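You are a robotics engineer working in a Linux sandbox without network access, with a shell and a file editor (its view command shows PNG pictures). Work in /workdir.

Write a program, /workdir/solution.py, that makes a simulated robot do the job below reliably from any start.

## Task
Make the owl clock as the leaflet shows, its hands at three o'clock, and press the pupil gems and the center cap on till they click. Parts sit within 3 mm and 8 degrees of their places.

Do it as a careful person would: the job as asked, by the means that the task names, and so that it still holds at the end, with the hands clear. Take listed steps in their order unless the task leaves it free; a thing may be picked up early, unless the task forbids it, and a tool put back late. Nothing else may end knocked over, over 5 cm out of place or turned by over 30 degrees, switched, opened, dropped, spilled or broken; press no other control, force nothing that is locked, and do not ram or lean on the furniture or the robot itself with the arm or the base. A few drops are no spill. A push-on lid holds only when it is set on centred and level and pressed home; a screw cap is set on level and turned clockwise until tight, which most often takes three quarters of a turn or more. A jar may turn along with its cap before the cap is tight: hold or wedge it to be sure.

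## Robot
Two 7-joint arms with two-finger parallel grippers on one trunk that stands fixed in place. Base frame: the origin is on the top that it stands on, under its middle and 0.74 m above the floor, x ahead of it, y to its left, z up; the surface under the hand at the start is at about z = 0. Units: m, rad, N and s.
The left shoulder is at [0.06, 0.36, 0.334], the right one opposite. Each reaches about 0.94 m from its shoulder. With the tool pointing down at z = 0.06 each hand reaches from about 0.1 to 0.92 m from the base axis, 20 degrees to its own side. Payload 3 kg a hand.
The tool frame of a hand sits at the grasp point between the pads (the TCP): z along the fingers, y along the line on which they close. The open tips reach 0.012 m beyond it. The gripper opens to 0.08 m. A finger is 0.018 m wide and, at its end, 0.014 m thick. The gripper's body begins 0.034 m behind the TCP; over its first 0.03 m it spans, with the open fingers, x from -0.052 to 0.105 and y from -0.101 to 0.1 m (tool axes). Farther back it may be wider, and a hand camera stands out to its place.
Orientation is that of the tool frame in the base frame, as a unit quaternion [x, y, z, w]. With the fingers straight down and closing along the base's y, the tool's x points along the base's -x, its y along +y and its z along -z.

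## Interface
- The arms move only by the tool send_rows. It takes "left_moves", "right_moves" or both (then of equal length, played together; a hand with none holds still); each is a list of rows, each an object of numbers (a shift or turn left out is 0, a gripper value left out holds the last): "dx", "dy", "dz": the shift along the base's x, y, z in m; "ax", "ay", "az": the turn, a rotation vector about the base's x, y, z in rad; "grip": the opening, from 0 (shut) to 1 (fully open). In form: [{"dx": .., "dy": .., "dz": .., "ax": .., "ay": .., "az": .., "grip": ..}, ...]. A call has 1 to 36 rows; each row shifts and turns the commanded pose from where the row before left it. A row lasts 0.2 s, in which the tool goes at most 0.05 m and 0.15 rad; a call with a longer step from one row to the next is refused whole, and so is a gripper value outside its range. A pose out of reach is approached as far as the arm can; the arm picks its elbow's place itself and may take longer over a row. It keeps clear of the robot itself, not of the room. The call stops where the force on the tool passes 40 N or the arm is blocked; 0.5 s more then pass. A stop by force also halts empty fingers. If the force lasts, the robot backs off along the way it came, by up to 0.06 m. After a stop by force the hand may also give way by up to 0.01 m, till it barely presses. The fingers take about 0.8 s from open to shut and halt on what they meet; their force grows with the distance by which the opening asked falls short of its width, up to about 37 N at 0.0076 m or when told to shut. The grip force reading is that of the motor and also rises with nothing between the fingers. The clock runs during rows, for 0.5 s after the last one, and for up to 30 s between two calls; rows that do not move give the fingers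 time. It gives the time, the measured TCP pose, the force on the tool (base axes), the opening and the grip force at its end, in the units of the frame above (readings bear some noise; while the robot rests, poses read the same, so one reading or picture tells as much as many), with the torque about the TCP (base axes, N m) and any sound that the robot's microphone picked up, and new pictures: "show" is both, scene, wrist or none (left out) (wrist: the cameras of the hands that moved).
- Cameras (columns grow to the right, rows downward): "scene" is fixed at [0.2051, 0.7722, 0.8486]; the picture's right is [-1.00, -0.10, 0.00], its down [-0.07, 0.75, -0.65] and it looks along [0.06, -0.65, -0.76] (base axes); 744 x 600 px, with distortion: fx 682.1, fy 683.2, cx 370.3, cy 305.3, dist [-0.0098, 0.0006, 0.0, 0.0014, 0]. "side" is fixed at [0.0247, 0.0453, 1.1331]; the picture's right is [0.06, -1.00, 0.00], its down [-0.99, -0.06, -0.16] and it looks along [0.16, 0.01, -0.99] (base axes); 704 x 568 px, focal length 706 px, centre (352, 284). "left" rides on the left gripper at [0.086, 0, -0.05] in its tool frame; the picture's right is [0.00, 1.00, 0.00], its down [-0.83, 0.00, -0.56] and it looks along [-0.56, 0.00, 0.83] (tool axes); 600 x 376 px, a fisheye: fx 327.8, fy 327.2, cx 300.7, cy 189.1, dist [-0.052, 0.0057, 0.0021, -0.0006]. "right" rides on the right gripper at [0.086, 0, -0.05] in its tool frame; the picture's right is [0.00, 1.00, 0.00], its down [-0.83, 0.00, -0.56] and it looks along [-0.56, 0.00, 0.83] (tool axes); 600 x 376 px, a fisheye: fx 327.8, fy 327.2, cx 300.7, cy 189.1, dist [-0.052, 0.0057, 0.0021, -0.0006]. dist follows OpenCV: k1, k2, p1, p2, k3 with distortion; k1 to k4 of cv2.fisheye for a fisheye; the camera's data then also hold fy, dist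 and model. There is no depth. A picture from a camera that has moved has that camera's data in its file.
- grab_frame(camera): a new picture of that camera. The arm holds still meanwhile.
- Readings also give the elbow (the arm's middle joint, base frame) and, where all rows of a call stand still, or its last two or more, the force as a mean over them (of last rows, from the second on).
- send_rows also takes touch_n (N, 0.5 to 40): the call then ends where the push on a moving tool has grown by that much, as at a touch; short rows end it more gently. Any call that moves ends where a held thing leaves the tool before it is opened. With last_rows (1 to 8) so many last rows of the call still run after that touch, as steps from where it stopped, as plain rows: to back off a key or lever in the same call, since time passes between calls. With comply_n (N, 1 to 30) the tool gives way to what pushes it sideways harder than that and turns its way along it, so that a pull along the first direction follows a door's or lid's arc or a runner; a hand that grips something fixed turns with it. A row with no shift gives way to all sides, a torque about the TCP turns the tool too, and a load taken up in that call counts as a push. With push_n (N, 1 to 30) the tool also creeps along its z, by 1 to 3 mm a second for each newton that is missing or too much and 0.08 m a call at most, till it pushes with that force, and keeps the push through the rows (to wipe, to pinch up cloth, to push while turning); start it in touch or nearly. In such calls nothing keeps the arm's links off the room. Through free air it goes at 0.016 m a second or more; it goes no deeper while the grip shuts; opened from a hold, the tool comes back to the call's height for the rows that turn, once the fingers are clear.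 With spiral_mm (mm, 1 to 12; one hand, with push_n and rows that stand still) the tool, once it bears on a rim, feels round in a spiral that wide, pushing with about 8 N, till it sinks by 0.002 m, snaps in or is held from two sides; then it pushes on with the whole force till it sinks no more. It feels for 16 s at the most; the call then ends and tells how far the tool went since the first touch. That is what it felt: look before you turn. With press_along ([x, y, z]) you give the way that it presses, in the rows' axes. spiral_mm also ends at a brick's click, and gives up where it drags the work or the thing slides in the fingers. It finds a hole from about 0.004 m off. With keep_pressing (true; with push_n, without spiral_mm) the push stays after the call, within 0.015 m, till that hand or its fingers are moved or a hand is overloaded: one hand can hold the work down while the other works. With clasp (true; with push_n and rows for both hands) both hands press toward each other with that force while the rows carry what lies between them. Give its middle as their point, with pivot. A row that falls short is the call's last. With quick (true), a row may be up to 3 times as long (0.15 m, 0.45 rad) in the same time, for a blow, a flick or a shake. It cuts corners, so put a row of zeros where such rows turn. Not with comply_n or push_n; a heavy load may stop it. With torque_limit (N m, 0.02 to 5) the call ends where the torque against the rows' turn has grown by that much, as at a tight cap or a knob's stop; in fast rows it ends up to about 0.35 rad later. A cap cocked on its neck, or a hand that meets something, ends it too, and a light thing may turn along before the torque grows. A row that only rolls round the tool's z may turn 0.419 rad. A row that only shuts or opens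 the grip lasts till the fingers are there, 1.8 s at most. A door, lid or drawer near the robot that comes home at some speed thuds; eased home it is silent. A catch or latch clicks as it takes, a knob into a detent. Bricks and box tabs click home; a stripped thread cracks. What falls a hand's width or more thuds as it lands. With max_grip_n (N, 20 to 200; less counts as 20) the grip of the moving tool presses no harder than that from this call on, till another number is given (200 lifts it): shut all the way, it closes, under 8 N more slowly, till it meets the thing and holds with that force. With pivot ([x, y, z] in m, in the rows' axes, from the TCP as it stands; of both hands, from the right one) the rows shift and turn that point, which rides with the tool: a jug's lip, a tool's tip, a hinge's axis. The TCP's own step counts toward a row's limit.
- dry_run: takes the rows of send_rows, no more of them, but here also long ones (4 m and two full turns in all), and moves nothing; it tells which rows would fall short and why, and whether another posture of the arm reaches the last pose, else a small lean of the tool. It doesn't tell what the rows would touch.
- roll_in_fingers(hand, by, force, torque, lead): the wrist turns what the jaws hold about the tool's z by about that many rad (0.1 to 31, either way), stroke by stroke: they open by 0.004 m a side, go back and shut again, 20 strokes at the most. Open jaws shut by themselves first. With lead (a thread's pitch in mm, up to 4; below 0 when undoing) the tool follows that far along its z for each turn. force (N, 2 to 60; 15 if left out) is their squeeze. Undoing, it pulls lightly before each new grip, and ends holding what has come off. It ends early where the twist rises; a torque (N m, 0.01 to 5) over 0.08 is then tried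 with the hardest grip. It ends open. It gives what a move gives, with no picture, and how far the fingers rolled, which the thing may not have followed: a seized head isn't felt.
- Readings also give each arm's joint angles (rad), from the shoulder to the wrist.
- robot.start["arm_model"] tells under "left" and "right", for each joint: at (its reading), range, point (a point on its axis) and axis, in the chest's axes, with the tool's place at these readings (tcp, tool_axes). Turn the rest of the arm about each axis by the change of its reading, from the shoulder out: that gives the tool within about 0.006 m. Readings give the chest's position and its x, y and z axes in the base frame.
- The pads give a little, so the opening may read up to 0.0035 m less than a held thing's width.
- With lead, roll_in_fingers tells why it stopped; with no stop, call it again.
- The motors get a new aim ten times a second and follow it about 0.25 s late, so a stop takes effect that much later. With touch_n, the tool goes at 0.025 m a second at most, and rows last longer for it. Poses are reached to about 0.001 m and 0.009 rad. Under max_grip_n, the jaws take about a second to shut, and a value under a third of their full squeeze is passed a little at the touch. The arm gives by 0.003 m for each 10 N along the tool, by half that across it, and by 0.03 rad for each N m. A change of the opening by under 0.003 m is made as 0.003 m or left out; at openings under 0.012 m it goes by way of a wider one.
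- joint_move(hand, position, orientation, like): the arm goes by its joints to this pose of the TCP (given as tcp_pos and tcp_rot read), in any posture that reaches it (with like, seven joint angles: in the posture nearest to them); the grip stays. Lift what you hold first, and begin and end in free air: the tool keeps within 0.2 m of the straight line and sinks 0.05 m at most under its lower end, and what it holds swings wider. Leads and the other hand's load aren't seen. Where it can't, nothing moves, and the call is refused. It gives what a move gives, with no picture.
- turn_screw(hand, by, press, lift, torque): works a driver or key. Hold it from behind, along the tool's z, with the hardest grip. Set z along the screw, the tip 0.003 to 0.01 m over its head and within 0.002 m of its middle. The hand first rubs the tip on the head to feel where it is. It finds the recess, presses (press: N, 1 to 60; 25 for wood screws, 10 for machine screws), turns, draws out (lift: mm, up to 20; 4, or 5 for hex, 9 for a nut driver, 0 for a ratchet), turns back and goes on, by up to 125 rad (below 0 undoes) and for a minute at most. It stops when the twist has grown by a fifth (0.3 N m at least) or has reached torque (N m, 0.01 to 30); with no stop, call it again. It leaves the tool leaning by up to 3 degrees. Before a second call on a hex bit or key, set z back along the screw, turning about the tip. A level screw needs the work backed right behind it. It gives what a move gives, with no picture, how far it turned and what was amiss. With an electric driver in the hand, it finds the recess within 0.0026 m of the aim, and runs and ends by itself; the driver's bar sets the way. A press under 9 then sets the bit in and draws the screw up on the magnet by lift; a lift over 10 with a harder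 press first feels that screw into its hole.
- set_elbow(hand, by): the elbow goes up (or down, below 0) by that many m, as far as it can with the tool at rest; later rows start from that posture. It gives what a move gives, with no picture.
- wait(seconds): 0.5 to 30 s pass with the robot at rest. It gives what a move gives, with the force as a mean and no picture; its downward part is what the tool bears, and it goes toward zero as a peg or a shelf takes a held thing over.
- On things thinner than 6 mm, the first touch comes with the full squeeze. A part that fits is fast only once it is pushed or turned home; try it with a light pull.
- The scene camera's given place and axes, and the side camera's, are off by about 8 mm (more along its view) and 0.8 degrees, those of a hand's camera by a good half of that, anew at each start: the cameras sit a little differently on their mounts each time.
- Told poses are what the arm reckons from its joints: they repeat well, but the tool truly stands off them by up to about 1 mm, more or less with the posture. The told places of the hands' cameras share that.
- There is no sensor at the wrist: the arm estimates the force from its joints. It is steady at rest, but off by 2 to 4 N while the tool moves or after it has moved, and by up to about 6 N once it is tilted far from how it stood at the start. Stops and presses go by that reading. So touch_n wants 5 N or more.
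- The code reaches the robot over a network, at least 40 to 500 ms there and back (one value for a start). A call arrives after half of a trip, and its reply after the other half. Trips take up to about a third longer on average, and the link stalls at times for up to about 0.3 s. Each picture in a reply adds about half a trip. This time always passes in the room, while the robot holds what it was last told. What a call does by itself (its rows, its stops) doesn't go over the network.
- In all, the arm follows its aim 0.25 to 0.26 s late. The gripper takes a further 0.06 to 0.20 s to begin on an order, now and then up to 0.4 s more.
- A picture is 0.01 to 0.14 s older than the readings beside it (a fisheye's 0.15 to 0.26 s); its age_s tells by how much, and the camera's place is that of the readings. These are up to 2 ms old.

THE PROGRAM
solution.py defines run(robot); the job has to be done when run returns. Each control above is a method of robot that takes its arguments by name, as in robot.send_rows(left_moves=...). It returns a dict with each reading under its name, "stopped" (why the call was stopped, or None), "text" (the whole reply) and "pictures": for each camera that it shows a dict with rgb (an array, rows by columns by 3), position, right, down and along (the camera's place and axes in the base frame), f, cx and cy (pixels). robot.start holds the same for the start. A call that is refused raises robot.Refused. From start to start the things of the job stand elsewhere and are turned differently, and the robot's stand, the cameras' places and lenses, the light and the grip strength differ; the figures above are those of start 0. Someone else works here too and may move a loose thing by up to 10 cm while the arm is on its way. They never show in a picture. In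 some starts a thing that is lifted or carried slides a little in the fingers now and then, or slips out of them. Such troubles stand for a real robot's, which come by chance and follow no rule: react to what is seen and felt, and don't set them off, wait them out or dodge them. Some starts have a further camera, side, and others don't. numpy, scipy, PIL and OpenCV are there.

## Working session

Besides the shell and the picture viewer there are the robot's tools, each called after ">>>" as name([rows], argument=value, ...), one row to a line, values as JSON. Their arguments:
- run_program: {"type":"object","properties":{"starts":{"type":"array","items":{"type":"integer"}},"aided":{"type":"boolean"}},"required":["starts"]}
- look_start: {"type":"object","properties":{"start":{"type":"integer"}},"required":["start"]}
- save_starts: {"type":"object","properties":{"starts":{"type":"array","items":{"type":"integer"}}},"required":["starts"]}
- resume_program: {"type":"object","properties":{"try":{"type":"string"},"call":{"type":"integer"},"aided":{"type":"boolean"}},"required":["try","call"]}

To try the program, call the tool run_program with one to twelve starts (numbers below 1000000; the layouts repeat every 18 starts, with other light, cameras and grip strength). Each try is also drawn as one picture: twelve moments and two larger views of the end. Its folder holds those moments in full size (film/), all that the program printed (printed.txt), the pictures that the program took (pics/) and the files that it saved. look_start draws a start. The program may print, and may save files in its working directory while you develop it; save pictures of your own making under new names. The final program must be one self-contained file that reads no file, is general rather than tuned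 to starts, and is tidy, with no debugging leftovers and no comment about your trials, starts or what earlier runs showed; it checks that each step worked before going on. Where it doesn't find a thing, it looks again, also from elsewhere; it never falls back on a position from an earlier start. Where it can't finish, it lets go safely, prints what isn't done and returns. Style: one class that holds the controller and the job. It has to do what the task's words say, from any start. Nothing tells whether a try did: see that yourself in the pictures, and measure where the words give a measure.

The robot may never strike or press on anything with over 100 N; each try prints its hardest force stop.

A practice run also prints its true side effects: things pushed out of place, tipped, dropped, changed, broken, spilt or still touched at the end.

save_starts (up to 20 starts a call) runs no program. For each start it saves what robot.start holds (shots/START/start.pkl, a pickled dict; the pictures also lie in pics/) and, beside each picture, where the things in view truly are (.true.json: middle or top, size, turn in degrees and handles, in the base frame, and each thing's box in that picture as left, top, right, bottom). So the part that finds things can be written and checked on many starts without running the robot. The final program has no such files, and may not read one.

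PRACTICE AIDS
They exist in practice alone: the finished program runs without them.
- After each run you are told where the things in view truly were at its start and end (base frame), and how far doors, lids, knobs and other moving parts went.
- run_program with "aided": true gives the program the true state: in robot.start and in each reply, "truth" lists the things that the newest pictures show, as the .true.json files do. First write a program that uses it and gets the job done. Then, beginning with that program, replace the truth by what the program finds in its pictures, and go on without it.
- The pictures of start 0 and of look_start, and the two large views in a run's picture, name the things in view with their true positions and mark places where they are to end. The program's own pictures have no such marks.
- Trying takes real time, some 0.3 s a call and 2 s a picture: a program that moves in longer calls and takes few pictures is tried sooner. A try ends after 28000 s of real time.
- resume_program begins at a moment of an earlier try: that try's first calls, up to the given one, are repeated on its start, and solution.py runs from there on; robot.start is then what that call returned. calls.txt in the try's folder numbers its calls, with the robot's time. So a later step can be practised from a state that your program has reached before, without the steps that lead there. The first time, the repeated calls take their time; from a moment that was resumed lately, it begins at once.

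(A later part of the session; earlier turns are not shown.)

```bash
cd /workdir && cat src/70_see.py src/75_find.py
```

```text
    # ------------------------------------------------------------------ pictures

    def snap(self, hand):
        """A picture from a hand's camera, once the arm has settled."""
        self.note(self.robot.wait(seconds=0.5))
        return self.picture(self.robot.grab_frame(camera=hand)["pictures"][hand], hand, self.tool(hand), self.opening(hand))

    def picture(self, told, hand, tool, opening):
        axes = Rotation.from_matrix(np.array([told["right"], told["down"], told["along"]]).T).as_matrix()
        rgb = cv2.GaussianBlur(np.asarray(told["rgb"], np.float32), (0, 0), 0.6)
        rim = (rgb.max(2) < 2).astype(np.uint8)
        rim[:3] = rim[-3:] = rim[:, :3] = rim[:, -3:] = 1
        return Record(rgb=rgb, rim=rim, hand=hand, tool=tool, opening=opening, told=self.pose(told["position"], axes),
                      focal=np.array([told["f"], told["fy"]]), middle=np.array([told["cx"], told["cy"]]),
                      bend=np.r_[told["dist"][::-1], 1.0])

    def camera(self, picture):
        """The camera's pose, put right by what is known of its mount."""
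        mount = self.mount[picture.hand]
        return picture.told @ self.pose(mount[:3], self.turn(*mount[3:]))

    def project(self, picture, points):
        camera = self.camera(picture)
        local = (points - camera[:3, 3]) @ camera[:3, :3]
        radius = np.hypot(local[..., 0], local[..., 1]) + 1e-12
        angle = np.minimum(np.arctan2(radius, local[..., 2]), 1.7)
        return local[..., :2] * (angle * np.polyval(picture.bend, angle ** 2) / radius)[..., None] * picture.focal + picture.middle

    def rays(self, picture, pixels):
        """Unit directions, in base axes, in which the camera sees these pixels."""
        flat = (pixels - picture.middle) / picture.focal
        angle = bent = np.linalg.norm(flat, axis=-1, keepdims=True) + 1e-12
        for _ in range(6):
            angle = bent / np.polyval(picture.bend, angle ** 2)
        return np.concatenate([flat / bent * np.sin(angle), np.cos(angle)], -1) @ self.camera(picture)[:3, :3].T

    @staticmethod
    def sample(image, pixels):
        return cv2.remap(image, pixels.astype(np.float32), None, cv2.INTER_LINEAR)

    def hulls(self, picture, solids, pose):
        """The outline of each convex solid: its corners in space and in the picture."""
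        for solid in solids:
            corners = self.placed(pose, solid)
            pixels = self.project(picture, corners)
            order = cv2.convexHull(pixels.astype(np.float32), returnPoints=False)[:, 0]
            yield corners[order], pixels[order]

    def shadow(self, picture, solids, pose, margin=0):
        """The pixels that these solids cover, with a margin in pixels."""
        mask = np.zeros(picture.rgb.shape[:2], np.uint8)
        for _, pixels in self.hulls(picture, solids, pose):
            outline = np.round(8 * pixels).astype(np.int32)
            cv2.fillConvexPoly(mask, outline, 1, shift=3)
            if margin:
                cv2.polylines(mask, [outline], True, 1, 2 * margin, shift=3)
        return mask

    def cue(self, picture, look, rgb):
        """How much these colours have this look: dark, light, black, coloured, paler than wood, or like a kind of part."""
        rgb = rgb * self.gains[picture.hand]
        if look in ("dark", "light"):
            return np.log(rgb + 6).mean(-1) * (1.5 if look == "light" else -1.5)
        if look == "black":
            return np.clip(1.5 - rgb.mean(-1) / 8, 0, 1)
        chroma = np.log(rgb + 6) @ CHROMA
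        if look == "coloured":
            return np.linalg.norm(chroma, axis=-1)
        if look == "pale":
            return -3.5 * np.clip(chroma[..., 0], 0.1, 0.5)
        hue, spread, least, full, vivid = COLOURS[look]
        off = (np.degrees(np.arctan2(chroma[..., 1], chroma[..., 0])) - hue + 180) % 360 - 180
        strength = (np.linalg.norm(chroma, axis=-1) - least) / (full - least)
        return np.clip([strength, 2 - np.abs(off) / spread, (np.ptp(rgb, axis=-1) / vivid - 0.4) / 0.6], 0, 1).prod(0)

    def blind(self, picture):
        """The pixels that show the camera's own fingers, or nothing."""
        return self.shadow(picture, self.fingers(picture.opening), picture.tool, 4) | picture.rim

    def contour(self, picture, model, pose, blind):
        """Points on the visible outlines of a model's layers, with their outward normals; a flat layer under 0 faces down."""
        facing = self.camera(picture)[:3, 3] - pose[:3, 3]
        facing = pose[:3, 2] @ facing / np.linalg.norm(facing)
        for look, solids in model[::-1]:
            if np.ptp(solids[0][:, 2]) == 0 and (facing < 0.3 if solids[0][0, 2] >= 0 else facing > -0.6):
                continue
            points, normals = [], []
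            for corners, pixels in self.hulls(picture, solids, pose):
                sides = np.roll(pixels, -1, 0) - pixels
                length = np.linalg.norm(sides, axis=1)
                ends = np.cumsum(length)
                along = np.linspace(0, ends[-1], int(ends[-1] / max(2.0, ends[-1] / 120)) + 2)[1:-1]
                side = np.searchsorted(ends, along)
                share = ((ends[side] - along) / length[side])[:, None]
                points.append(share * corners[side] + (1 - share) * corners[(side + 1) % len(corners)])
                normals.append(sides[side, ::-1] * [1, -1] / length[side, None])
            points, normals = np.vstack(points), np.vstack(normals)
            if len(points):
                pixels, own = self.project(picture, points), self.shadow(picture, solids, pose)
                clear = self.sample(1 - blind, pixels[None])[0] > self.sample(own, (pixels + 2.5 * normals)[None])[0]
                if clear.any():
                    yield look, points[clear], normals[clear], pixels[clear]
            blind = blind | self.shadow(picture, solids, pose, 2)

    def edges(self, picture, model, pose, reach, blind):
        """For each outline point: its place, its normal, and where along that the edge is seen (or nan)."""
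        steps = np.arange(-reach - 1.5, reach + 2, 0.5)
        found = [np.zeros((0, 6))]
        for look, points, normals, pixels in self.contour(picture, model, pose, blind):
            profile = self.sample(picture.rgb, pixels[:, None] + steps[:, None] * normals[:, None])
            cue = self.cue(picture, look, profile)
            if look in COLOURS and abs(pose[2, 2]) < 0.82:
                shade = self.cue(picture, "dark", profile)
                cue = np.maximum(cue, np.clip(1.5 * (shade - shade.min(1, keepdims=True)) - 0.5, 0, 0.9))
            slope = np.linalg.norm(profile[:, 2:] - profile[:, :-2], axis=2)
            before, peak, after = slope[:, 1:-3], slope[:, 2:-2], slope[:, 3:-1]
            rise = cue[:, :-6] - cue[:, 6:]
            score = np.where((peak >= before) & (peak > after) & (rise > 0.25), rise * np.sqrt(peak), 0)
            best = np.arange(len(score)), (score / (1 + (steps[3:-3] / reach) ** 2)).argmax(1)
            shift = steps[3:-3][best[1]] + 0.25 * (before - after)[best] / np.minimum((before + after - 2 * peak)[best], -1e-6)
            found.append(np.c_[points, normals, np.where(score[best] > 0, shift + (pixels * normals).sum(1), np.nan)])
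        found = np.vstack(found)
        return found[:, :3], found[:, 3:5], found[:, 5]

    def fit(self, model, pose, pictures, slack, reaches=(10, 5, 3, 2), cover=None, axes=np.eye(3), apparent=None):
        """Moves a model till its outlines lie on the pictures' edges.

        `slack` is how far it may be off, along and about `axes`; `cover` gives for each picture the pixels that other
        things hide. With `apparent`, the place where each picture seems to show it, the camera's mount is fitted too.
        Returns the pose, the share of the outline that is borne out (in all, and in each picture), the number of points
        that are, and by how many pixels each point misses its edge.
        """
        start, count, calibrate = pose, len(pictures), apparent is not None
        frame = np.kron(np.eye(2), axes)
        stiffness = np.diag(np.r_[np.zeros(6), (MOUNT_SLACK if calibrate else np.full(6, 1e-7)) ** -2.0,
                                  np.tile([(0.3 * MM) ** -2] * 3 + [0.2 ** -2], count)])
        stiffness[:6, :6] = frame @ np.diag(np.asarray(slack, float) ** -2) @ frame.T
        extra = np.zeros((count, 4))
        extra[:, :3] = apparent - pose[:3, 3] if calibrate else 0
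        hidden = [self.blind(picture) | (cover[k] if cover else 0) for k, picture in enumerate(pictures)]
        for reach in reaches:
            seen = []
            for k, picture in enumerate(pictures):
                shifted = self.moved(pose, extra[k, :3])
                points, normals, edge = self.edges(picture, model, shifted, reach, hidden[k])
                seen.append((self.placed(np.linalg.inv(shifted), points), normals, edge))
            for _ in range(3):
                mount = self.mount[pictures[0].hand]
                curvature = stiffness.copy()
                pull = -stiffness @ np.r_[self.offset(start, pose), mount * calibrate, extra.ravel()]
                misses = []
                for k, (picture, (points, normals, edge)) in enumerate(zip(pictures, seen)):
                    points, camera = self.placed(pose, points) + extra[k, :3], self.camera(picture)
                    along = (self.project(picture, points + 1e-5 * np.eye(4, 3)[:, None]) * normals).sum(2)
                    gradient, miss = (along[:3] - along[3]).T / 1e-5, np.nan_to_num(edge - along[3] - extra[k, 3], nan=1e3)
                    slope = np.zeros((len(points), len(pull)))
                    slope[:, :12] = np.c_[gradient, np.cross(points - pose[:3, 3], gradient), -gradient @ picture.told[:3, :3],
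                                          -np.cross(points - camera[:3, 3], gradient) @ picture.told[:3, :3]]
                    slope[:, 12 + 4 * k:16 + 4 * k] = np.c_[gradient, np.ones(len(points))]
                    weight = 2 / (1 + (miss / (0.4 * reach)) ** 2) ** 2
                    curvature += slope.T * weight @ slope
                    pull += slope.T @ (weight * miss)
                    misses.append(miss)
                step = np.linalg.solve(curvature, pull)
                pose, extra = self.moved(pose, step[:3], step[3:6]), extra + step[12:].reshape(count, 4)
                self.mount[pictures[0].hand] = mount + step[6:12] * calibrate
        shares = [(np.abs(miss) < 1).sum() / max(len(miss), 1) for miss in misses]
        misses = np.abs(np.concatenate(misses))
        return Record(pose=pose, support=(misses < 1).sum() / max(len(misses), 1), shares=shares, points=(misses < 1).sum(), misses=misses)

    # ------------------------------------------------------------------ finding things

    def spread_over(self, pictures, look, points):
        """The pictures' mean cue at a grid of points; where none shows a point, the mean of all."""
        total, count = np.zeros((2, *points.shape[:2]), np.float32)
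        for picture in pictures:
            pixels = self.project(picture, points)
            shown = self.sample(1 - self.blind(picture), pixels)
            total += shown * self.cue(picture, look, self.sample(picture.rgb, pixels))
            count += shown
        return np.where(count > 0, total / np.maximum(count, 1), total.sum() / max(count.sum(), 1))

    def spot(self, model, level, pictures, headings):
        """Where a large flat thing is, roughly, by matching its plan with the pictures."""
        cell, corner = 3 * MM, np.array([-0.05, -0.6])
        grid = np.dstack([*(np.mgrid[:250, :430] * cell + corner[:, None, None]), np.full((250, 430), level)])
        seen, best = self.spread_over(pictures, model[0][0], grid), []
        for heading in headings:
            pose = self.pose(axes=self.turn(z=heading))
            extent = self.placed(pose, np.vstack(model[0][1]))[:, :2]
            low, shape = extent.min(0) - 0.015, (np.ptp(extent, axis=0) / cell + 10).astype(int)
            plan = sum(sign * self.plan_view(solids, pose, cell, low, shape).astype(np.float32)
                       for sign, (_, solids) in zip((1, -1), model))
            _, match, _, at = cv2.minMaxLoc(cv2.matchTemplate(seen, plan, cv2.TM_CCOEFF_NORMED))
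            best.append((match, self.moved(pose, [*(corner + cell * np.array(at[::-1]) - low), level])))
        return max(best, key=lambda option: option[0])[1]

    def whereabouts(self, part, picture):
        return picture.tool @ part.hold if part is self.held else part.pose

    @staticmethod
    def alike(look, other):
        """Whether two colours are near enough in hue to be taken for one another."""
        return look in COLOURS and other in COLOURS and np.cos(np.radians(COLOURS[look][0] - COLOURS[other][0])) > 0.3

    def cover(self, picture, height, but=None):
        """The pixels in which things that stand higher than `height` may hide something."""
        mask = np.zeros_like(picture.rim)
        for part in self.parts:
            pose = self.whereabouts(part, picture)
            if part is not but and pose[2, 3] + 8 * MM > height:
                mask |= self.shadow(picture, part.kind.solids, pose, 3)
        if DIAL_TOP - 5 * MM > height:
            mask |= self.shadow(picture, self.body[0][1], self.owl, 3)
        return mask

    def fit_owl(self, pictures, pose, reaches=(10, 5, 3, 2)):
        """Measures the owl's pose anew; false if the pictures don't show it there."""
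        cover = [self.cover(picture, DIAL_TOP) for picture in pictures]
        fit = self.fit(self.body, self.laid(pose, DIAL_TOP), pictures, FLAT * [1, 1, 2, 1, 1, 1], reaches, cover)
        if fit.support > 0.55 and fit.points > 80:
            self.owl = fit.pose
            for part in self.parts:
                part.pose = self.owl @ self.seat(part.step) if part.step else part.pose
        return self.owl is fit.pose

    def fit_part(self, part, pose, pictures, slack, reaches=(10, 5, 3, 2), axes=np.eye(3)):
        cover = [self.cover(picture, pose[2, 3] + 4 * MM, part) for picture in pictures]
        slack = slack * ([1, 1, 1, 0.3, 0.3, 0.01] if part.kind.round and self.lean(pose) < 0.5 else 1)
        return self.fit(part.kind.model, pose, pictures, slack, reaches, cover, axes)

    def spot_owl(self, picture):
        pose = self.spot(self.body, DIAL_TOP, [picture], np.radians(np.arange(-180, 180, 10)))
        return self.fit_owl([picture], pose, (14, 8, 5, 3, 2))

    def spot_board(self, pictures):
        """Measures the board and the leaflet's ends, and takes the board's colour to balance the cameras."""
        slab = [self.solid(self.box(-160, 160, -330, 330), 0)]
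        model = [("pale", slab)]
        pose = self.spot(model, BOARD_TOP, pictures, [0.0])
        cover = [self.cover(picture, 0) for picture in pictures]
        self.board = Record(solids=slab, pose=self.fit(model, pose, pictures, FLAT * [1, 1, 0.1, 1, 1, 0.1], cover=cover).pose)
        self.wall = self.board.pose[1, 3] - WALL_DISTANCE
        y, z = np.meshgrid(np.arange(-0.7, 0.8, 0.005), [0.02, 0.035, 0.05, 0.065])
        pale = self.spread_over(pictures, "pale", np.dstack([LEAFLET_FOOT + 0.008 + z / LEAFLET_SLOPE, y, z])).mean(0)
        run = np.convolve(pale - pale.mean(), np.ones(round(LEAFLET_WIDTH / 0.005)), "same")
        middle = y[0, np.where(np.abs(y[0] - self.board.pose[1, 3]) < 0.15, run, -np.inf).argmax()]
        self.leaflet = middle + np.array([-1, 1]) * (LEAFLET_WIDTH / 2 + 0.01)

    def balance(self, picture):
        """Sets a camera's colour gains so that the board round the owl has its usual colour."""
        pixels = self.project(picture, self.placed(self.board.pose, self.solid(self.circle(125, count=200), 0)))[None]
        shown = self.sample(1 - (self.blind(picture) | self.cover(picture, 0)), pixels) > 0
        if shown.sum() > 20:
            white = np.median(self.sample(picture.rgb, pixels)[shown], 0) / BOARD_COLOUR
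            self.gains[picture.hand] = white.mean() / white

    def blobs(self, picture, kind, but=None):
        """Patches of a kind's colour and about its size that no other known thing accounts for."""
        cue, known = self.cue(picture, kind.look, picture.rgb), self.blind(picture)
        body = self.shadow(picture, self.body[0][1], self.owl, 3)
        if kind.look == "dark":
            cue -= cv2.morphologyEx(cue, cv2.MORPH_OPEN, np.ones((75, 75))) + 0.6
            light = self.shadow(picture, self.body[1][1], self.owl)
            for part in self.parts:
                if part.step and not part.kind.small and part.step.name not in POINTERS:
                    light |= self.shadow(picture, [solid[solid[:, 2] > 0] for solid in part.kind.solids], part.pose)
            known |= self.cover(picture, -1, but) > cv2.erode(light, np.ones((5, 5)))
        if kind.look in ("dark", "gold", "orange", "yellow"):
            known |= self.shadow(picture, self.body[-1][1], self.owl, 3)
        for part in self.parts:
            if part is not but and (self.alike(kind.look, part.kind.look) or kind.look == "dark" and part.kind.small):
                known |= self.shadow(picture, part.kind.solids, self.whereabouts(part, picture), 3)
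        count, labels, stats, middles = cv2.connectedComponentsWithStats((cue > 0.5).astype(np.uint8) & ~known)
        lens, found = self.camera(picture)[:3, 3], []
        for label, ray in zip(range(1, count), self.rays(picture, middles[1:])):
            level = DIAL_TOP if body[tuple(middles[label, ::-1].astype(int))] else BOARD_TOP
            reach = (lens[2] - level - 4 * MM) / max(-ray[2], 1e-3)
            place, size = lens + reach * ray, stats[label, 4] * (reach / picture.focal[0]) ** 2 / kind.area
            on_table = -0.1 < place[0] < LEAFLET_FOOT + 0.01 and abs(place[1] - self.board.pose[1, 3]) < TABLE_REACH
            if 0.35 < size < 2.2 and reach < 0.7 and on_table:
                mask = labels == label
                if kind.look != "dark" or self.cue(picture, "coloured", np.median(picture.rgb[mask], 0)) < 0.5:
                    found.append(Record(picture=picture, mask=mask.astype(np.uint8), lens=lens, ray=ray, place=place))
        return found

    def level(self, place):
        """The height of the owl, the board or the table under a place."""
        local = self.placed(np.linalg.inv(self.board.pose), place)
        on_board = (np.abs(local[:2]) < self.board.solids[0].max(0)[:2]).all()
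        return DIAL_TOP if place[2] > DIAL_TOP else BOARD_TOP * on_board

    def ranked(self, kind, blobs, middle, leans):
        """A part's attitudes with these leans and any heading, those first whose outlines suit the blobs best."""
        ranks = []
        for lean in leans:
            turns = Rotation.from_euler("z", np.radians(np.arange(0, 360, 12))[:, None]).as_matrix() @ self.turn(*lean)
            misfit = np.zeros(len(turns))
            for blob in blobs:
                pixels = self.project(blob.picture, middle + (kind.cloud - kind.middle) @ turns.transpose(0, 2, 1)).astype(np.float32)
                outline = max(cv2.findContours(blob.mask, cv2.RETR_EXTERNAL, cv2.CHAIN_APPROX_NONE)[0], key=len)[:, 0]
                outline = outline[::len(outline) // 40 + 1].astype(np.float32)
                misfit += self.sample(cv2.distanceTransform(1 - blob.mask, cv2.DIST_L2, 3), pixels).mean(1)
                misfit += np.sqrt(((pixels[:, :, None] - outline) ** 2).sum(3).min(1)).mean(1)
            ranks += zip(misfit, turns)
        return [turn for _, turn in sorted(ranks, key=lambda rank: rank[0])]

    def recognise(self, kind, blobs, but=None):
        """The pose that best explains these blobs of one part: lying flat and face up, unless it clearly lies otherwise."""
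        across = [np.eye(3) - np.outer(blob.ray, blob.ray) for blob in blobs] + [0.01 * np.outer(UP, UP)]
        middle = np.linalg.solve(sum(across), sum(a @ blob.place for a, blob in zip(across, blobs + blobs[:1])))
        pictures = [blob.picture for blob in blobs]
        cover = [self.cover(picture, middle[2] - 2 * MM, but) for picture in pictures]

        def fits(leans, tries, level=None):
            tried = []
            for turn in self.ranked(kind, blobs, middle, leans):
                if len(tried) < tries and all((turn * other).sum(0)[2 * kind.round:].min() < 0.85 for other in tried):
                    tried.append(turn)
                    pose = self.pose(middle - turn @ kind.middle, turn)
                    if level is not None:
                        pose[2, 3] = level - (kind.skin @ turn[2]).min()
                    fit = self.fit(kind.model, pose, pictures, ANY_WAY if level is None else FLAT, (8, 5, 3, 2), cover)
                    fit.pose[2, 3] -= min(self.placed(fit.pose, kind.skin)[:, 2].min() + MM, 0)
                    fit.flat = self.lean(fit.pose) < 0.04
                    doubt = (level is None) * (0.12 if kind.round else 0.05) + 0.01 * self.lean(fit.pose)
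                    fit.merit = (fit.support - doubt - 0.4) * len(fit.misses)
                    yield fit

        found = [*fits([(0, 0)], 3, self.level(middle)), *fits([(np.pi, 0)] * kind.sided, 1, self.level(middle))]
        if len(blobs) > 1 and max(fit.support for fit in found) < 0.93:
            found += fits([(np.pi / 2, 0)] * kind.round, 8, self.level(middle))
            found += fits([(0, 0)] + [lean * way for lean, count in ((0.4, 4), (0.9, 4), (1.57, 16), (2.3, 4))[:3 + kind.sided]
                                      for way in self.circle(1, count=1 if kind.round else count)], 6)
        best = max(found, key=lambda fit: fit.merit)
        whole = sum(len(self.edges(picture, kind.model, best.pose, 2, 0 * picture.rim)[0]) for picture in pictures)
        best.support = min(best.support, best.points / (0.6 * whole + 1))
        if best.flat:
            best.pose = self.laid(best.pose, best.pose[2, 3])
        elif kind.round:
            best.pose[:3, :3] = self.turn(z=np.arctan2(*best.pose[1::-1, 2])) @ self.turn(y=self.lean(best.pose))
        return best

    def shows(self, picture, part):
        """How much of a part's colour is where it is believed to be, or nan if that place isn't well in view."""
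        clear = self.shadow(picture, part.kind.model[0][1], part.pose)
        whole = clear.sum()
        clear &= ~(self.blind(picture) | self.cover(picture, part.pose[2, 3] + 4 * MM, part))
        if clear.sum() < max(0.7 * whole, 150):
            return np.nan
        cue = self.cue(picture, part.kind.look, picture.rgb[clear > 0])
        if part.kind.look == "dark":
            around = self.shadow(picture, part.kind.solids, part.pose, 12) > clear
            cue -= np.percentile(self.cue(picture, "dark", picture.rgb[around]), 20) + 0.4
        return (cue > 0.4).mean()

    def notice(self, picture, least=0.4):
        """Forgets loose parts that have left their place, and takes in missing ones that the picture shows."""
        for part in [part for part in self.parts if not part.step and part is not self.held]:
            if self.shows(picture, part) < 0.15:
                self.forget(part)
        for name, kind in self.kinds.items():
            if self.missing(name):
                fits = [self.recognise(kind, [blob]) for blob in self.blobs(picture, kind)[:6]]
                for fit in sorted(fits, key=lambda fit: -fit.support)[:self.missing(name)]:
                    if fit.support > least * (1 + self.doubts(fit.pose)):
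                        self.parts.append(Record(name=name, kind=kind, pose=fit.pose, flat=True, step=None))

    def doubts(self, pose):
        """How often a part was looked for in vain at about this place."""
        return sum(np.linalg.norm(place - pose[:3, 3]) < 0.02 for place in self.doubted)

    def missing(self, name):
        return sum(step.name == name for step in STEPS) - sum(part.name == name for part in self.parts)

    def loose(self, name):
        return [part for part in self.parts if part.name == name and not part.step]

    def forget(self, part):
        self.parts = [other for other in self.parts if other is not part]
```

```bash
cd /workdir && cat src/80_plan.py src/82_look.py; cat dev/log.py dev/slip.py dev/brief.sh dev/ed.py
```

```text
    # ------------------------------------------------------------------ choosing a grasp

    def seat(self, step):
        """Where a step's part belongs, in the owl's frame."""
        return self.pose(np.array(step.place) * MM, self.turn(z=np.radians(step.turn)))

    @staticmethod
    def stances(heading, pitch, roll=0.0):
        """Tool poses at the origin, fingers down, turned by these angles; a pitch above 0 lifts the camera."""
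        angles = np.column_stack(np.broadcast_arrays(heading, roll, pitch))
        poses = np.tile(np.eye(4), (len(angles), 1, 1))
        poses[:, :3, :3] = Rotation.from_euler("ZXY", angles).as_matrix() @ DOWN
        return poses

    def terrain(self, middle, but=None, cell=MM, half=0.18):
        """A map of the heights round a place, with all that is known but one part."""
        corner, shape = middle[:2] - half, (round(2 * half / cell),) * 2
        x, y = np.mgrid[:shape[0], :shape[1]] * cell + corner[:, None, None]
        heights = np.where((y > self.leaflet[0]) & (y < self.leaflet[1]), np.maximum(x - LEAFLET_FOOT, 0) * LEAFLET_SLOPE, 0)
        things = [(self.board.solids, self.board.pose)] + [(solids, self.owl) for _, solids in (self.body[0], *self.body[-2:])]
        for solids, pose in things + [(part.kind.solids, part.pose) for part in self.parts if part is not but]:
            for solid in solids:
                heights = np.maximum(heights, self.plan_view([solid], pose, cell, corner, shape) * self.placed(pose, solid)[:, 2].max())
        return Record(corner=corner, cell=cell, heights=heights.astype(np.float32))

    def headroom(self, terrain, poses, points, margin):
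        """For each pose, the least height of these points over all that lies within a margin of them."""
        size = 2 * round(margin / terrain.cell) + 1
        heights = cv2.dilate(terrain.heights, cv2.getStructuringElement(cv2.MORPH_ELLIPSE, (size, size)))
        points = points @ poses[:, :3, :3].transpose(0, 2, 1) + poses[:, None, :3, 3]
        cells = np.clip(np.round((points[..., :2] - terrain.corner) / terrain.cell).astype(int), 0, len(heights) - 1)
        return (points[..., 2] - heights[cells[..., 0], cells[..., 1]]).min(1)

    def gripper_room(self, terrain, poses, widths):
        """How far the gripper could sink from each pose, with its fingers round a part of that width."""
        across = [-9, -4.5, 0, 4.5, 9]
        finger = np.vstack([self.lattice(across, [-3, 1, 5, 9, 12], [TIP / MM]), self.lattice(across, [-3, 8, 18], [-10]),
                            self.lattice([-11, 0, 11], [0, 14, 27], [-32])]) * MM
        fingers = finger + (np.reshape(widths, (-1, 1, 1)) / 2 + JAW_GAP) * np.array([0, 1, 0])
        body = np.vstack([self.lattice(np.linspace(-32, 32, 5), np.linspace(-101, 101, 14), [-34]),
                          self.lattice([-52], [-40, -20, 0, 20, 40], [-55]), self.lattice([72, 88, 105], [-20, 0, 20], [-36])]) * MM
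        return np.minimum(self.headroom(terrain, poses, np.concatenate([fingers, fingers * [1, -1, 1]], 1), 2 * MM),
                          self.headroom(terrain, poses, body, 7 * MM) - 4 * MM)

    def grasps(self, part):
        """Ways to hold a part where it lies, cheapest first; an exact one holds it truly enough to set it on its seat."""
        kind = part.kind
        walls = self.placed(part.pose, np.concatenate([kind.walls, kind.walls[:, ::-1]]))
        levellings, lifts = [0] if part.flat else [0, 0.35, 0.7], [0, 2 * MM]
        grip, pitch, slide, levelling, lift = self.lattice(range(len(walls)), PITCHES, np.array([0, 4, -4, 7, -7]) * MM, levellings, lifts).T
        walls = walls[grip.astype(int)]
        span = walls[:, 1, 0] - walls[:, 0, 0]
        widths = np.linalg.norm(span, axis=1)
        slant, heading = np.arcsin(np.clip(span[:, 2] / widths, -1, 1)), np.arctan2(-span[:, 0], span[:, 1])
        poses = self.stances(heading, pitch, slant * (1 - levelling))
        corner = np.c_[np.sign(pitch) * -PAD * np.minimum(np.abs(pitch) / 0.8, 1) + slide, 0 * pitch, np.full(len(grip), TIP)]
        depth = np.maximum(WALL / 2 - TIP_GAP - PAD * np.abs(np.sin(pitch)) * (1 - np.abs(pitch)), 0.6 * WALL * np.sin(self.lean(part.pose)))
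        poses[:, :3, 3] = walls.mean((1, 2)) - UP * depth[:, None] - np.einsum("nij,nj->ni", poses[:, :3, :3], corner)
        poses[:, 2, 3] += np.maximum(0.8 * TIP_GAP - self.gripper_room(self.terrain(part.pose[:3, 3], part), poses, widths), 0) + lift

        def local(points):
            return (points - poses[:, None, :3, 3]) @ poses[:, :3, :3]

        pad = local(walls.reshape(len(grip), -1, 3))
        held = ((np.abs(pad[..., 0]) < PAD) & (pad[..., 2] < TIP - MM)).reshape(len(grip), 2, -1).mean(2).min(1)
        skin = np.abs(local(self.placed(part.pose, kind.skin)) - [0, 0, TIP - 0.03])
        fouled = ((skin[..., 0] < PAD + 1.2 * MM) & (skin[..., 2] < 0.0305) & (skin[..., 1] > widths[:, None] / 2 + 3.5 * MM)).any(1)
        true = grip % len(kind.walls) < kind.true_grips
        costs = 1.5 * np.abs(pitch) + 150 * np.abs(slide) + 5 * np.maximum(0.7 - held, 0) + np.abs(slant) * (1 + 4 * levelling) + 200 * lift + ~true
        costs[fouled | (held < 0.35) | (np.abs(slant) > 0.7)] = np.inf
        variants = len(levellings) * len(lifts)
        best = costs.reshape(-1, variants).argmin(1) + np.arange(0, len(grip), variants)
        best = best[np.argsort(costs[best])][:np.isfinite(costs[best]).sum()]
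        exact = true & (np.abs(pitch) < 0.36) & (np.abs(slide) < 5 * MM) & part.flat
        return [Record(pose=poses[k], width=widths[k], cost=costs[k], exact=exact[k],
                       hold=np.linalg.inv(poses[k]) @ self.moved(part.pose, (0, 0, 0), -slant[k] * levelling[k] * self.turn(z=heading[k])[:, 0]))
                for k in best]

    def ways(self, hand, options):
        """The options (each with a tool pose and a cost) that an arm can come straight down to, easiest first."""
        if not options:
            return []
        poses = np.array([option.pose for option in options])
        low, strain = self.postures(hand, poses)
        poses[:, 2, 3] = np.maximum(poses[:, 2, 3] + 0.06, TRAVEL_HEIGHT)
        high, arrived = self.solve(hand, poses, low, 15)
        strain = np.where(arrived, np.maximum(strain, self.strain(hand, high)), np.inf)
        ways = [Record(**vars(option), hand=hand, above=high[k], total=option.cost + strain[k] + self.setbacks(hand, option.pose))
                for k, option in enumerate(options) if strain[k] < CRAMPED]
        return sorted(ways, key=lambda way: way.total)

    def seatings(self, part, grasp, step):
        """Tool poses that set a part, held so, on its seat."""
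        seat = self.owl @ self.seat(step)
        poses = np.array([seat @ self.pose(axes=self.turn(z=turn)) @ np.linalg.inv(grasp.hold) for turn in (HEADINGS if part.kind.round else [0])])
        room = self.gripper_room(self.terrain(seat[:3, 3], part), poses, grasp.width)
        return [Record(pose=pose, cost=0.1 * (1 + pose[0, 0])) for pose in poses[room > 0.2 * TIP_GAP]]

    def clearings(self, part):
        """A few roomy places on the board, in easy reach, where the part can be laid down, with their maps."""
        terrain = self.terrain(self.board.pose[:3, 3], part, 4 * MM, 0.36)
        room = cv2.distanceTransform((np.abs(terrain.heights - self.board.pose[2, 3]) < MM).astype(np.uint8), cv2.DIST_L2, 5) * 4 * MM
        x, y = np.mgrid[:len(room), :len(room)] * 4 * MM + terrain.corner[:, None, None]
        reach = np.linalg.norm(part.kind.skin, axis=1).max()
        worth, places = np.minimum(room, reach + 0.035) - 0.15 * np.abs(x - 0.33) - 0.04 * np.abs(y), []
        for _ in range(2):
            at = np.unravel_index(worth.argmax(), worth.shape)
            places.append(np.array([x[at], y[at], self.board.pose[2, 3]]))
            worth[np.hypot(x - x[at], y - y[at]) < 0.08] = -1
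        return [(place, self.terrain(place, part)) for place in places]

    def layings(self, part, grasp, step, clearings):
        """Tool poses that lay a part, held so, on the board: face up if it can be, and turned much as on the owl."""
        heading, pitch = self.lattice(HEADINGS, PITCHES).T
        poses = self.stances(heading, pitch)
        lying = poses @ grasp.hold
        lean = np.arccos(np.clip(lying[:, 2, 2], -1, 1))
        askew = np.abs(np.angle(np.exp(1j * (np.arctan2(lying[:, 1, 0], lying[:, 0, 0]) - self.heading(self.owl @ self.seat(step))))))
        costs = 3 * lean + 5 * (lean > 0.9) + 0.3 * np.abs(pitch) + 0.2 * askew * (not part.kind.round) + 0.1 * (1 + poses[:, 0, 0])
        lowest = (part.kind.skin @ lying[:, 2, :3].T).min(0) + lying[:, 2, 3]
        options = []
        for place, terrain in clearings:
            poses[:, :3, 3] = place - np.c_[lying[:, :2, 3], lowest]
            drop = -np.minimum(self.gripper_room(terrain, poses, grasp.width) - 0.3 * TIP_GAP,
                               self.headroom(terrain, poses @ grasp.hold, part.kind.skin, 8 * MM))
            options += [Record(pose=self.moved(poses[k], UP * drop[k]), cost=costs[k] + 200 * drop[k]) for k in np.flatnonzero(drop < 7 * MM)]
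        return sorted(options, key=lambda option: option.cost)[:16]

    def plan(self, part, step, detour):
        """The easiest grasp that takes the part to its seat or, at the cost `detour`, to a better place on the board."""
        grasps, clearings, best, least = self.grasps(part), self.clearings(part), None, np.inf
        for batch in (grasps[first:first + 24] for first in range(0, len(grasps), 24)):
            picks = [way for hand in HANDS if batch[0].cost < least for way in self.ways(hand, batch)]
            for pick in sorted(picks, key=lambda pick: pick.total + 0.3 * (pick.hand != self.active))[:8]:
                for final in (True, False)[not pick.exact:]:
                    cost = pick.total + 0.3 * (pick.hand != self.active) + detour * (not final)
                    if cost + 0.15 < least:
                        options = self.seatings(part, pick, step) if final else self.layings(part, pick, step, clearings)
                        cost += min((way.total for way in self.ways(pick.hand, options)), default=np.inf)
                        if cost < least:
                            best, least = Record(**vars(pick), final=final), cost
        return best

    def setbacks(self, hand, pose):
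        """An added cost for poses like those that this arm failed to reach."""
        return 3 * sum(arm == hand and np.linalg.norm(self.offset(failed, pose) * [1, 1, 1, 0.15, 0.15, 0.15]) < 0.04
                       for arm, failed in self.failures)

    # ------------------------------------------------------------------ looking

    def look(self, place, distance, hands=HANDS, unlike=(), slant=0.4):
        """A picture of a place, from a side and with a turn of the hand unlike those of earlier pictures; or None."""
        heading, pitch, far = self.lattice(HEADINGS, [-0.1, 0.15, 0.4, 0.7], [distance, distance + 0.06]).T
        poses = self.stances(heading, pitch)
        gaze = poses[:, :3, :3] @ GAZE
        poses[:, :3, 3] = place - gaze * far[:, None] - poses[:, :3, :3] @ LENS
        poses[:, 2, 3] = np.maximum(poses[:, 2, 3], TRAVEL_HEIGHT)
        costs = 2 * np.abs(np.arccos(-gaze[:, 2]) - slant) + 8 * (far - distance)
        for earlier in unlike:
            costs += 8 * np.maximum(0.5 - np.arccos(np.clip(gaze @ earlier.told[:3, 2], -1, 1)), 0)
            costs += 0.5 * np.maximum(poses[:, :3, 1] @ earlier.tool[:3, 1], 0)
        ways = []
        for hand in [self.active] if self.held else hands:
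            angles, strain = self.postures(hand, poses)
            effort = 0.1 * np.abs(angles - self.joints(hand)).max(1) if hand == self.active else 0.6
            ways += [Record(total=total, hand=hand, above=angles[k], pose=poses[k])
                     for k, total in enumerate(costs + strain + effort) if np.isfinite(total)]
        for _ in ways[:6]:
            way = min(ways, key=lambda way: way.total + self.setbacks(way.hand, way.pose))
            if self.reach(way):
                return self.snap(way.hand)
        return None

    def find_owl(self, hands=HANDS):
        """Looks for the owl from several places; the picture that shows it, or None."""
        pictures = []
        for y in (0.05 if self.owl is None else self.owl[1, 3], 0.2, -0.1, 0.35, -0.25):
            picture = self.look(np.array([0.32, y, 0.0]), 0.4, hands, pictures[-1:], 0.15)
            if picture is not None:
                pictures.append(picture)
                if self.spot_owl(picture):
                    return picture
        return None

    def calibrate(self, hand):
        """Measures how a camera sits on its hand, from four sides of the owl."""
        for _ in range(4):
            pictures, apparent = [], []
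            for distance, slant in ((0.2, 0.3), (0.16, 0.55), (0.16, 0.55), (0.17, 0.4)):
                picture = self.look(self.placed(self.owl, [0.02, 0, 0]), distance, [hand], pictures, slant)
                if picture is not None and self.spot_owl(picture):
                    pictures.append(picture)
                    apparent.append(self.owl[:3, 3])
            if len(pictures) > 2:
                fit = self.fit(self.body, self.laid(self.owl, DIAL_TOP), pictures, FLAT, (8, 8, 5, 3, 2, 2), apparent=np.array(apparent))
                if min(fit.shares) > 0.6:
                    self.owl = fit.pose
                    return True
            self.mount[hand] = np.zeros(6)
            self.find_owl([hand])
        return False

    def survey(self):
        """Finds the owl and the board, calibrates both cameras and takes stock of the parts."""
        first = self.find_owl(["left"])
        if first is None:
            return False
        self.spot_board([first])
        for hand, side in zip(HANDS, (1, -1)):
            if not self.calibrate(hand):
                return False
            places = self.board.pose[:3, 3] + np.array([[-0.05, 0, 0], [0, 0.22 * side, 0]])
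            pictures = list(filter(None, [self.look(place, 0.36, [hand], slant=0.15) for place in places]))
            if hand == "left":
                self.spot_board(pictures)
            for picture in pictures:
                self.balance(picture)
                self.notice(picture)
        return True

    def search(self, name, near):
        """Looks for a missing part near a place and all over the table, then again with the owl slid away from there."""
        places = [near] + [self.board.pose[:3, 3] + [x, y, 0] for x in (0.02, -0.19) for y in (0, 0.25, -0.25)]
        seen = [[] for _ in places]
        for again, least in enumerate((0.25, 0.05)):
            if again:
                way = near - self.owl[:3, 3]
                self.make_room((self.owl[None, :3, 3] + 0.07 * way / max(np.linalg.norm(way), 0.07)) * [1, 1, 0])
            for place, pictures in zip(places, seen):
                picture = self.look(place * [1, 1, 0], 0.28, unlike=pictures, slant=0.2)
                if picture is not None:
                    pictures.append(picture)
                    self.keep_track(picture, least)
                    if self.loose(name):
                        return

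    def keep_track(self, picture, least=0.4):
        """Brings the owl and the loose parts up to date with a picture."""
        in_view = self.sample(1 - self.blind(picture), self.project(picture, self.owl[None, None, :3, 3])).any()
        if in_view and not self.fit_owl([picture], self.owl):
            self.spot_owl(picture)
        self.notice(picture, least)

    def inspect(self, part):
        """Measures how a part lies from two close views; forgets it if it isn't there."""
        blobs, pictures, least = [], [], max(0.7 - 0.1 * self.doubts(part.pose), 0.5)
        place = np.minimum(self.placed(part.pose, part.kind.middle), [1, 1, DIAL_TOP])
        for turn in range(5):
            picture = self.look(place, 0.18, [pictures[0].hand] if len(pictures) == 1 else HANDS, pictures)
            pictures += filter(None, [picture])
            near = [blob for blob in self.blobs(picture, part.kind, part) if np.linalg.norm(blob.place - place) < 0.13] if picture else []
            if near:
                blobs.append(min(near, key=lambda blob: np.linalg.norm(blob.place - place)))
                place = blobs[-1].place
                fit = self.recognise(part.kind, blobs[-2:], part)
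                if len(blobs) > 1 and fit.support > least:
                    part.pose, part.flat = fit.pose, fit.flat
                    self.keep_track(picture)
                    return True
            elif turn > len(blobs):
                break
        self.doubted.append(part.pose[:3, 3])
        self.forget(part)
        return False

    def blade_turn(self, part, seat, picture):
        """How far from its seat's direction the picture shows a clock hand's blade; 0 if it shows none."""
        blade = self.solid(self.lattice(np.linspace(15, 27, 7), [-2, 0, 2]), 1.6)
        turns = np.radians(np.arange(-180, 180, 3))
        points = np.array([self.placed(self.moved(seat, 0, UP * turn), blade) for turn in turns])
        cue = self.cue(picture, part.kind.look, self.sample(picture.rgb, self.project(picture, points))).mean(1)
        return turns[(cue - 0.001 * np.abs(turns)).argmax()] * (cue.max() > 0.6)

    def seated(self, part, step, picture):
        """Whether the picture shows the part down on its seat; notes how far it is turned there."""
        if picture is None or not self.fit_owl([picture], self.owl):
            return False
        seat = self.owl @ self.seat(step)
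        turn = self.blade_turn(part, seat, picture) if step.name in POINTERS else 0
        fit = self.fit_part(part, self.moved(seat, 0, UP * turn), [picture], PEGGED, (6, 3, 2))
        off = self.offset(self.moved(seat, 0, UP * turn), fit.pose)
        part.askew = turn + off[5]
        borne_out = fit.points > 15 and fit.support > (0.3 if step.click and part.fast else 0.6)
        return borne_out and np.linalg.norm(off[:3]) < 2.5 * MM and np.linalg.norm(off[3:5]) < 0.09

    def confirm(self, part, step):
        """Checks a part that was just put on, if need be from another side too, and counts it as fitted if it is home."""
        first = self.snap(self.active)
        if self.seated(part, step, first) or self.seated(part, step, self.look(part.pose[:3, 3], 0.18, unlike=[first], slant=0.6)):
            part.step, part.pose = step, self.owl @ self.seat(step)
        return part.step is step
import pickle,sys,copy,traceback,time
np.set_printoptions(precision=1,suppress=True,linewidth=200)
NM={'wing':'owl wing','foot':'owl foot','beak':'owl beak','yellow eye':'yellow eye disc','teal eye':'teal eye disc','gem':'pupil gem','hour hand':'hour hand','minute hand':'minute hand','cap':'center cap'}
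class Spy:
    def __init__(s,r,d): s.r=r; s.d=d; s.start=r.start; s.Refused=r.Refused; s.n=0
    def __getattr__(s,name):
        def call(**k):
            s.n+=1
            try: r=getattr(s.r,name)(**k)
            except s.r.Refused as e: s.d.log('REFUSED',name,str(e)[:60],'\n   from',s.d.joints(k['hand']).round(2).tolist() if 'hand' in k else '','to',np.round(k.get('like',0),2).tolist(),k.get('hand')); raise
            if r.get('truth'): s.d.truth=r['truth']
            if 'fall' in r.get('text','') and 'short' in r['text']: s.d.log('SHORT',r['text'][-200:].replace('\n',' / '))
            if r.get('stopped') or r.get('heard'): s.d.log('REPLY',name,(r.get('stopped') or '')[:90],r.get('heard') or '')
            return r
        return call
class Dev(OwlClock):
    def __init__(s,robot):
        s.f=open('log.txt','w'); s.dump=[]; s.truth=None; s.depth=0
        super().__init__(Spy(robot,s))
    def log(s,*a): print('%4.0f #%d'%(s.state['time_s'],s.robot.n)+' '*s.depth,*a,file=s.f,flush=True)
    def snap(s,hand):
        p=super().snap(hand); p.n=len(s.dump)
        q=copy.copy(p); q.rgb=np.round(p.rgb).astype(np.uint8); q.by=sys._getframe(1).f_code.co_name; q.truth=s.truth
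        q.state=dict(owl=s.owl,mount=copy.deepcopy(s.mount),gains=dict(s.gains),leaflet=s.leaflet,wall=s.wall,board=s.board,held=[i for i,x in enumerate(s.parts) if x is s.held],parts=[{k:(tuple(v) if isinstance(v,Step) else v) for k,v in vars(x).items() if k!='kind'} for x in s.parts])
        s.dump.append(q); return p
    def fit(s,model,pose,pictures,slack,*a,**k):
        f=super().fit(model,pose,pictures,slack,*a,**k); who=sys._getframe(1).f_code.co_name; up=sys._getframe(2).f_code.co_name
        if who!="fits":
            e=s.offset(pose,f.pose)
            if up in('pick','follow_hold'): e=np.r_[e[:3]@pictures[-1].tool[:3,:3],e[3:]@pictures[-1].tool[:3,:3]]
            s.log('fit',up,'owl' if model is s.body else model[0][0],[p.n for p in pictures],'s%.2f n%d'%(f.support,f.points),e[:3]*1e3,np.degrees(e[3:]))
        return f
    def send(s,hand,rows,goal=None,**k):
        ok=super().send(hand,rows,goal,**k)
        if not ok and goal is not None and not s.state['stopped']:
            s.log('FELL',hand,s.joints(hand).round(3).tolist(),s.joints(s.other(hand)).round(3).tolist(),'room %.0f'%(1e3*s.clearance(hand,s.joints(hand)[None])[0]),s.state['text'][:260].replace('\n',' / '))
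        if k or not ok or 'grip' in rows[0]:
            e=s.offset(goal,s.tool(hand)) if goal is not None else np.zeros(6)
            s.log('send',hand[0],ok,' '.join('%s=%s'%(a[:5],b) for a,b in k.items() if a!='press_along') or 'grip'*('grip' in rows[0]),'z%.1f'%(s.tool(hand)[2,3]*1e3),e[:3]*1e3,np.degrees(e[3:]),'F%s'%np.array(s.state[hand+'_ft_force']),'w%.1f'%(s.opening(hand)*1e3))
        return ok
def show(v):
    if isinstance(v,Record):
        if hasattr(v,'above'): return 'way(%s %s tot%.1f g%.1f w%.0f at%s z%s yaw%.0f)'%(v.hand,getattr(v,'final',''),v.total,getattr(v,'cost',0),getattr(v,'width',0)*1e3,(v.pose[:3,3]*1e3).round(),np.round(v.pose[:3,2],2).tolist(),np.degrees(OwlClock.heading(v.pose@np.diag([-1,1,-1,1]))))
        if hasattr(v,'name'): return '%s%s h%.0f l%.0f%s'%(v.name,v.pose[:3,3]*1e3,np.degrees(OwlClock.heading(v.pose)),np.degrees(OwlClock.lean(v.pose)),'' if v.flat else ' TILTED')
        if hasattr(v,'rgb'): return 'pic%d'%v.n
        if hasattr(v,'support'): return 'fit s%.2f %s'%(v.support,getattr(v,'flat',''))
    return str(v[0]) if isinstance(v,tuple) else str(v)[:40] if not isinstance(v,(np.ndarray,list)) else '..'
def wrap(name):
    base=getattr(OwlClock,name)
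    def f(s,*a,**k):
        s.depth+=1; r=base(s,*a,**k); s.depth-=1
        if not(name in('reach','look') and r or name=='follow_hold' and not r): s.log(name.upper(),*[show(x) for x in a[:1] if name!='recognise'],'->',show(r))
        if name=='calibrate': s.log('mount',s.mount[a[0]]*1e3)
        if name=='survey': s.log([show(p) for p in s.parts],s.leaflet)
        return r
    setattr(Dev,name,f)
for n in 'reach look find_owl calibrate survey search forget inspect plan pick lay put_on insert seated do_step recognise follow_hold drag press make_room guide set_time unfinished'.split():
    if hasattr(OwlClock,n): wrap(n)
def run(robot):
    d=Dev(robot)
    try: d.build()
    except Exception: traceback.print_exc(); d.log(traceback.format_exc())
    finally: pickle.dump(d.dump,open('dump.pkl','wb'))
# injects slip-outs while a part is carried
class Slip(Dev):
    count=None; drops=0; carried=None; busy=False
    def maybe(s,hand):
        if s.busy or s.held is None or not s.holding(): s.carried=s.carried if s.busy else None; return False
        if s.carried is None:
            if not hasattr(s,'rng'): s.rng=np.random.default_rng(int(abs(s.owl[1,3])*1e7)%100000); s.times={}
            s.carried=s.held; n=s.times.get(s.held.name,0)
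            s.count=s.rng.integers(1,7) if s.rng.random()<(0.6 if s.held.kind.sided else 0.25) and n<1 and s.drops<6 else -1
        s.count-=1
        if s.count!=-1 or s.tool(hand)[2,3]<0.05: s.count+=s.count==-1; return False
        s.busy=True; s.drops+=1; s.times[s.held.name]=s.times.get(s.held.name,0)+1
        T=s.aim[hand]; d=s.rng.normal(size=2); d*=s.rng.uniform(.003,.02)/np.linalg.norm(d)*(T[2,3]>.1)
        pitch=s.rng.uniform(.5,1.2) if T[2,3]>.1 and s.held.kind.sided and s.rng.random()<.6 else 0
        a=T[:3,1]*pitch
        if pitch: s.glide(hand,s.moved(T,0,a))
        rows=[dict(dx=d[0],dy=d[1]) for _ in range(3)]; rows[0]['grip']=(s.held.width+.008)/.08
        s.send(hand,rows); s.note(s.robot.wait(seconds=1))
        if pitch: s.glide(hand,s.moved(s.aim[hand],0,-a))
        if T[2,3]>.085: s.jaws(hand,0)
        else: s.glide(hand,s.moved(s.aim[hand],UP*.03)); s.jaws(hand,0)
        s.robot.grab_frame(camera='scene')
        s.log('SLIP',s.held.name,'at',T[:3,3]*1e3,'pitch %.1f'%pitch,[(t['centre'],t['tilt']) for t in s.truth or [] if t['name']==NM[s.held.name]])
        s.state=dict(s.state,stopped='the held thing left the tool'); s.busy=False
        return True
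    def send(s,hand,rows,goal=None,**k):
        if goal is not None and 'grip' not in rows[0] and sys._getframe(2).f_code.co_name!='let_go' and s.maybe(hand): return False
        return super().send(hand,rows,goal,**k)
    def hop(s,hand,*a):
        return False if s.maybe(hand) else super().hop(hand,*a)
def run(robot):
    d=Slip(robot)
    try: d.build()
    except Exception: traceback.print_exc(); d.log(traceback.format_exc())
    finally: pickle.dump(d.dump,open('dump.pkl','wb'))
#!/bin/bash
# short view of a run's log
grep -E "SLIP|PLAN|PICK.*False|LAY|PUT_ON|INSERT.*False|SEATED.*False|DO_STEP.*False|REFUSED|REACH|SEARCH|FORGET|FIND_OWL|DRAG|PRESS|FOLLOW|spira|heard|snap|thud|FELL|MAKE_ROOM.*True|GUIDE|UNFIN|Error|INSPECT.*False|blocked|left the|40 N" $1/log.txt | sed -e 's/  */ /g' | cut -c1-${2:-170}
def sub(f,a,b):
    f='/workdir/src/'+f; s=open(f).read(); assert s.count(a)==1,(f,a,s.count(a)); open(f,'w').write(s.replace(a,b))
def func(f,name,new):
    """replace a whole method"""
    import re
    f='/workdir/src/'+f; s=open(f).read()
    m=re.search(r'(?ms)^    (@staticmethod\n    )?def %s\(.*?(?=^\n    (def |@|# ---)|\Z)'%name,s); assert m,name
    open(f,'w').write(s[:m.start()]+new.strip('\n')+'\n'+s[m.end():])
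```

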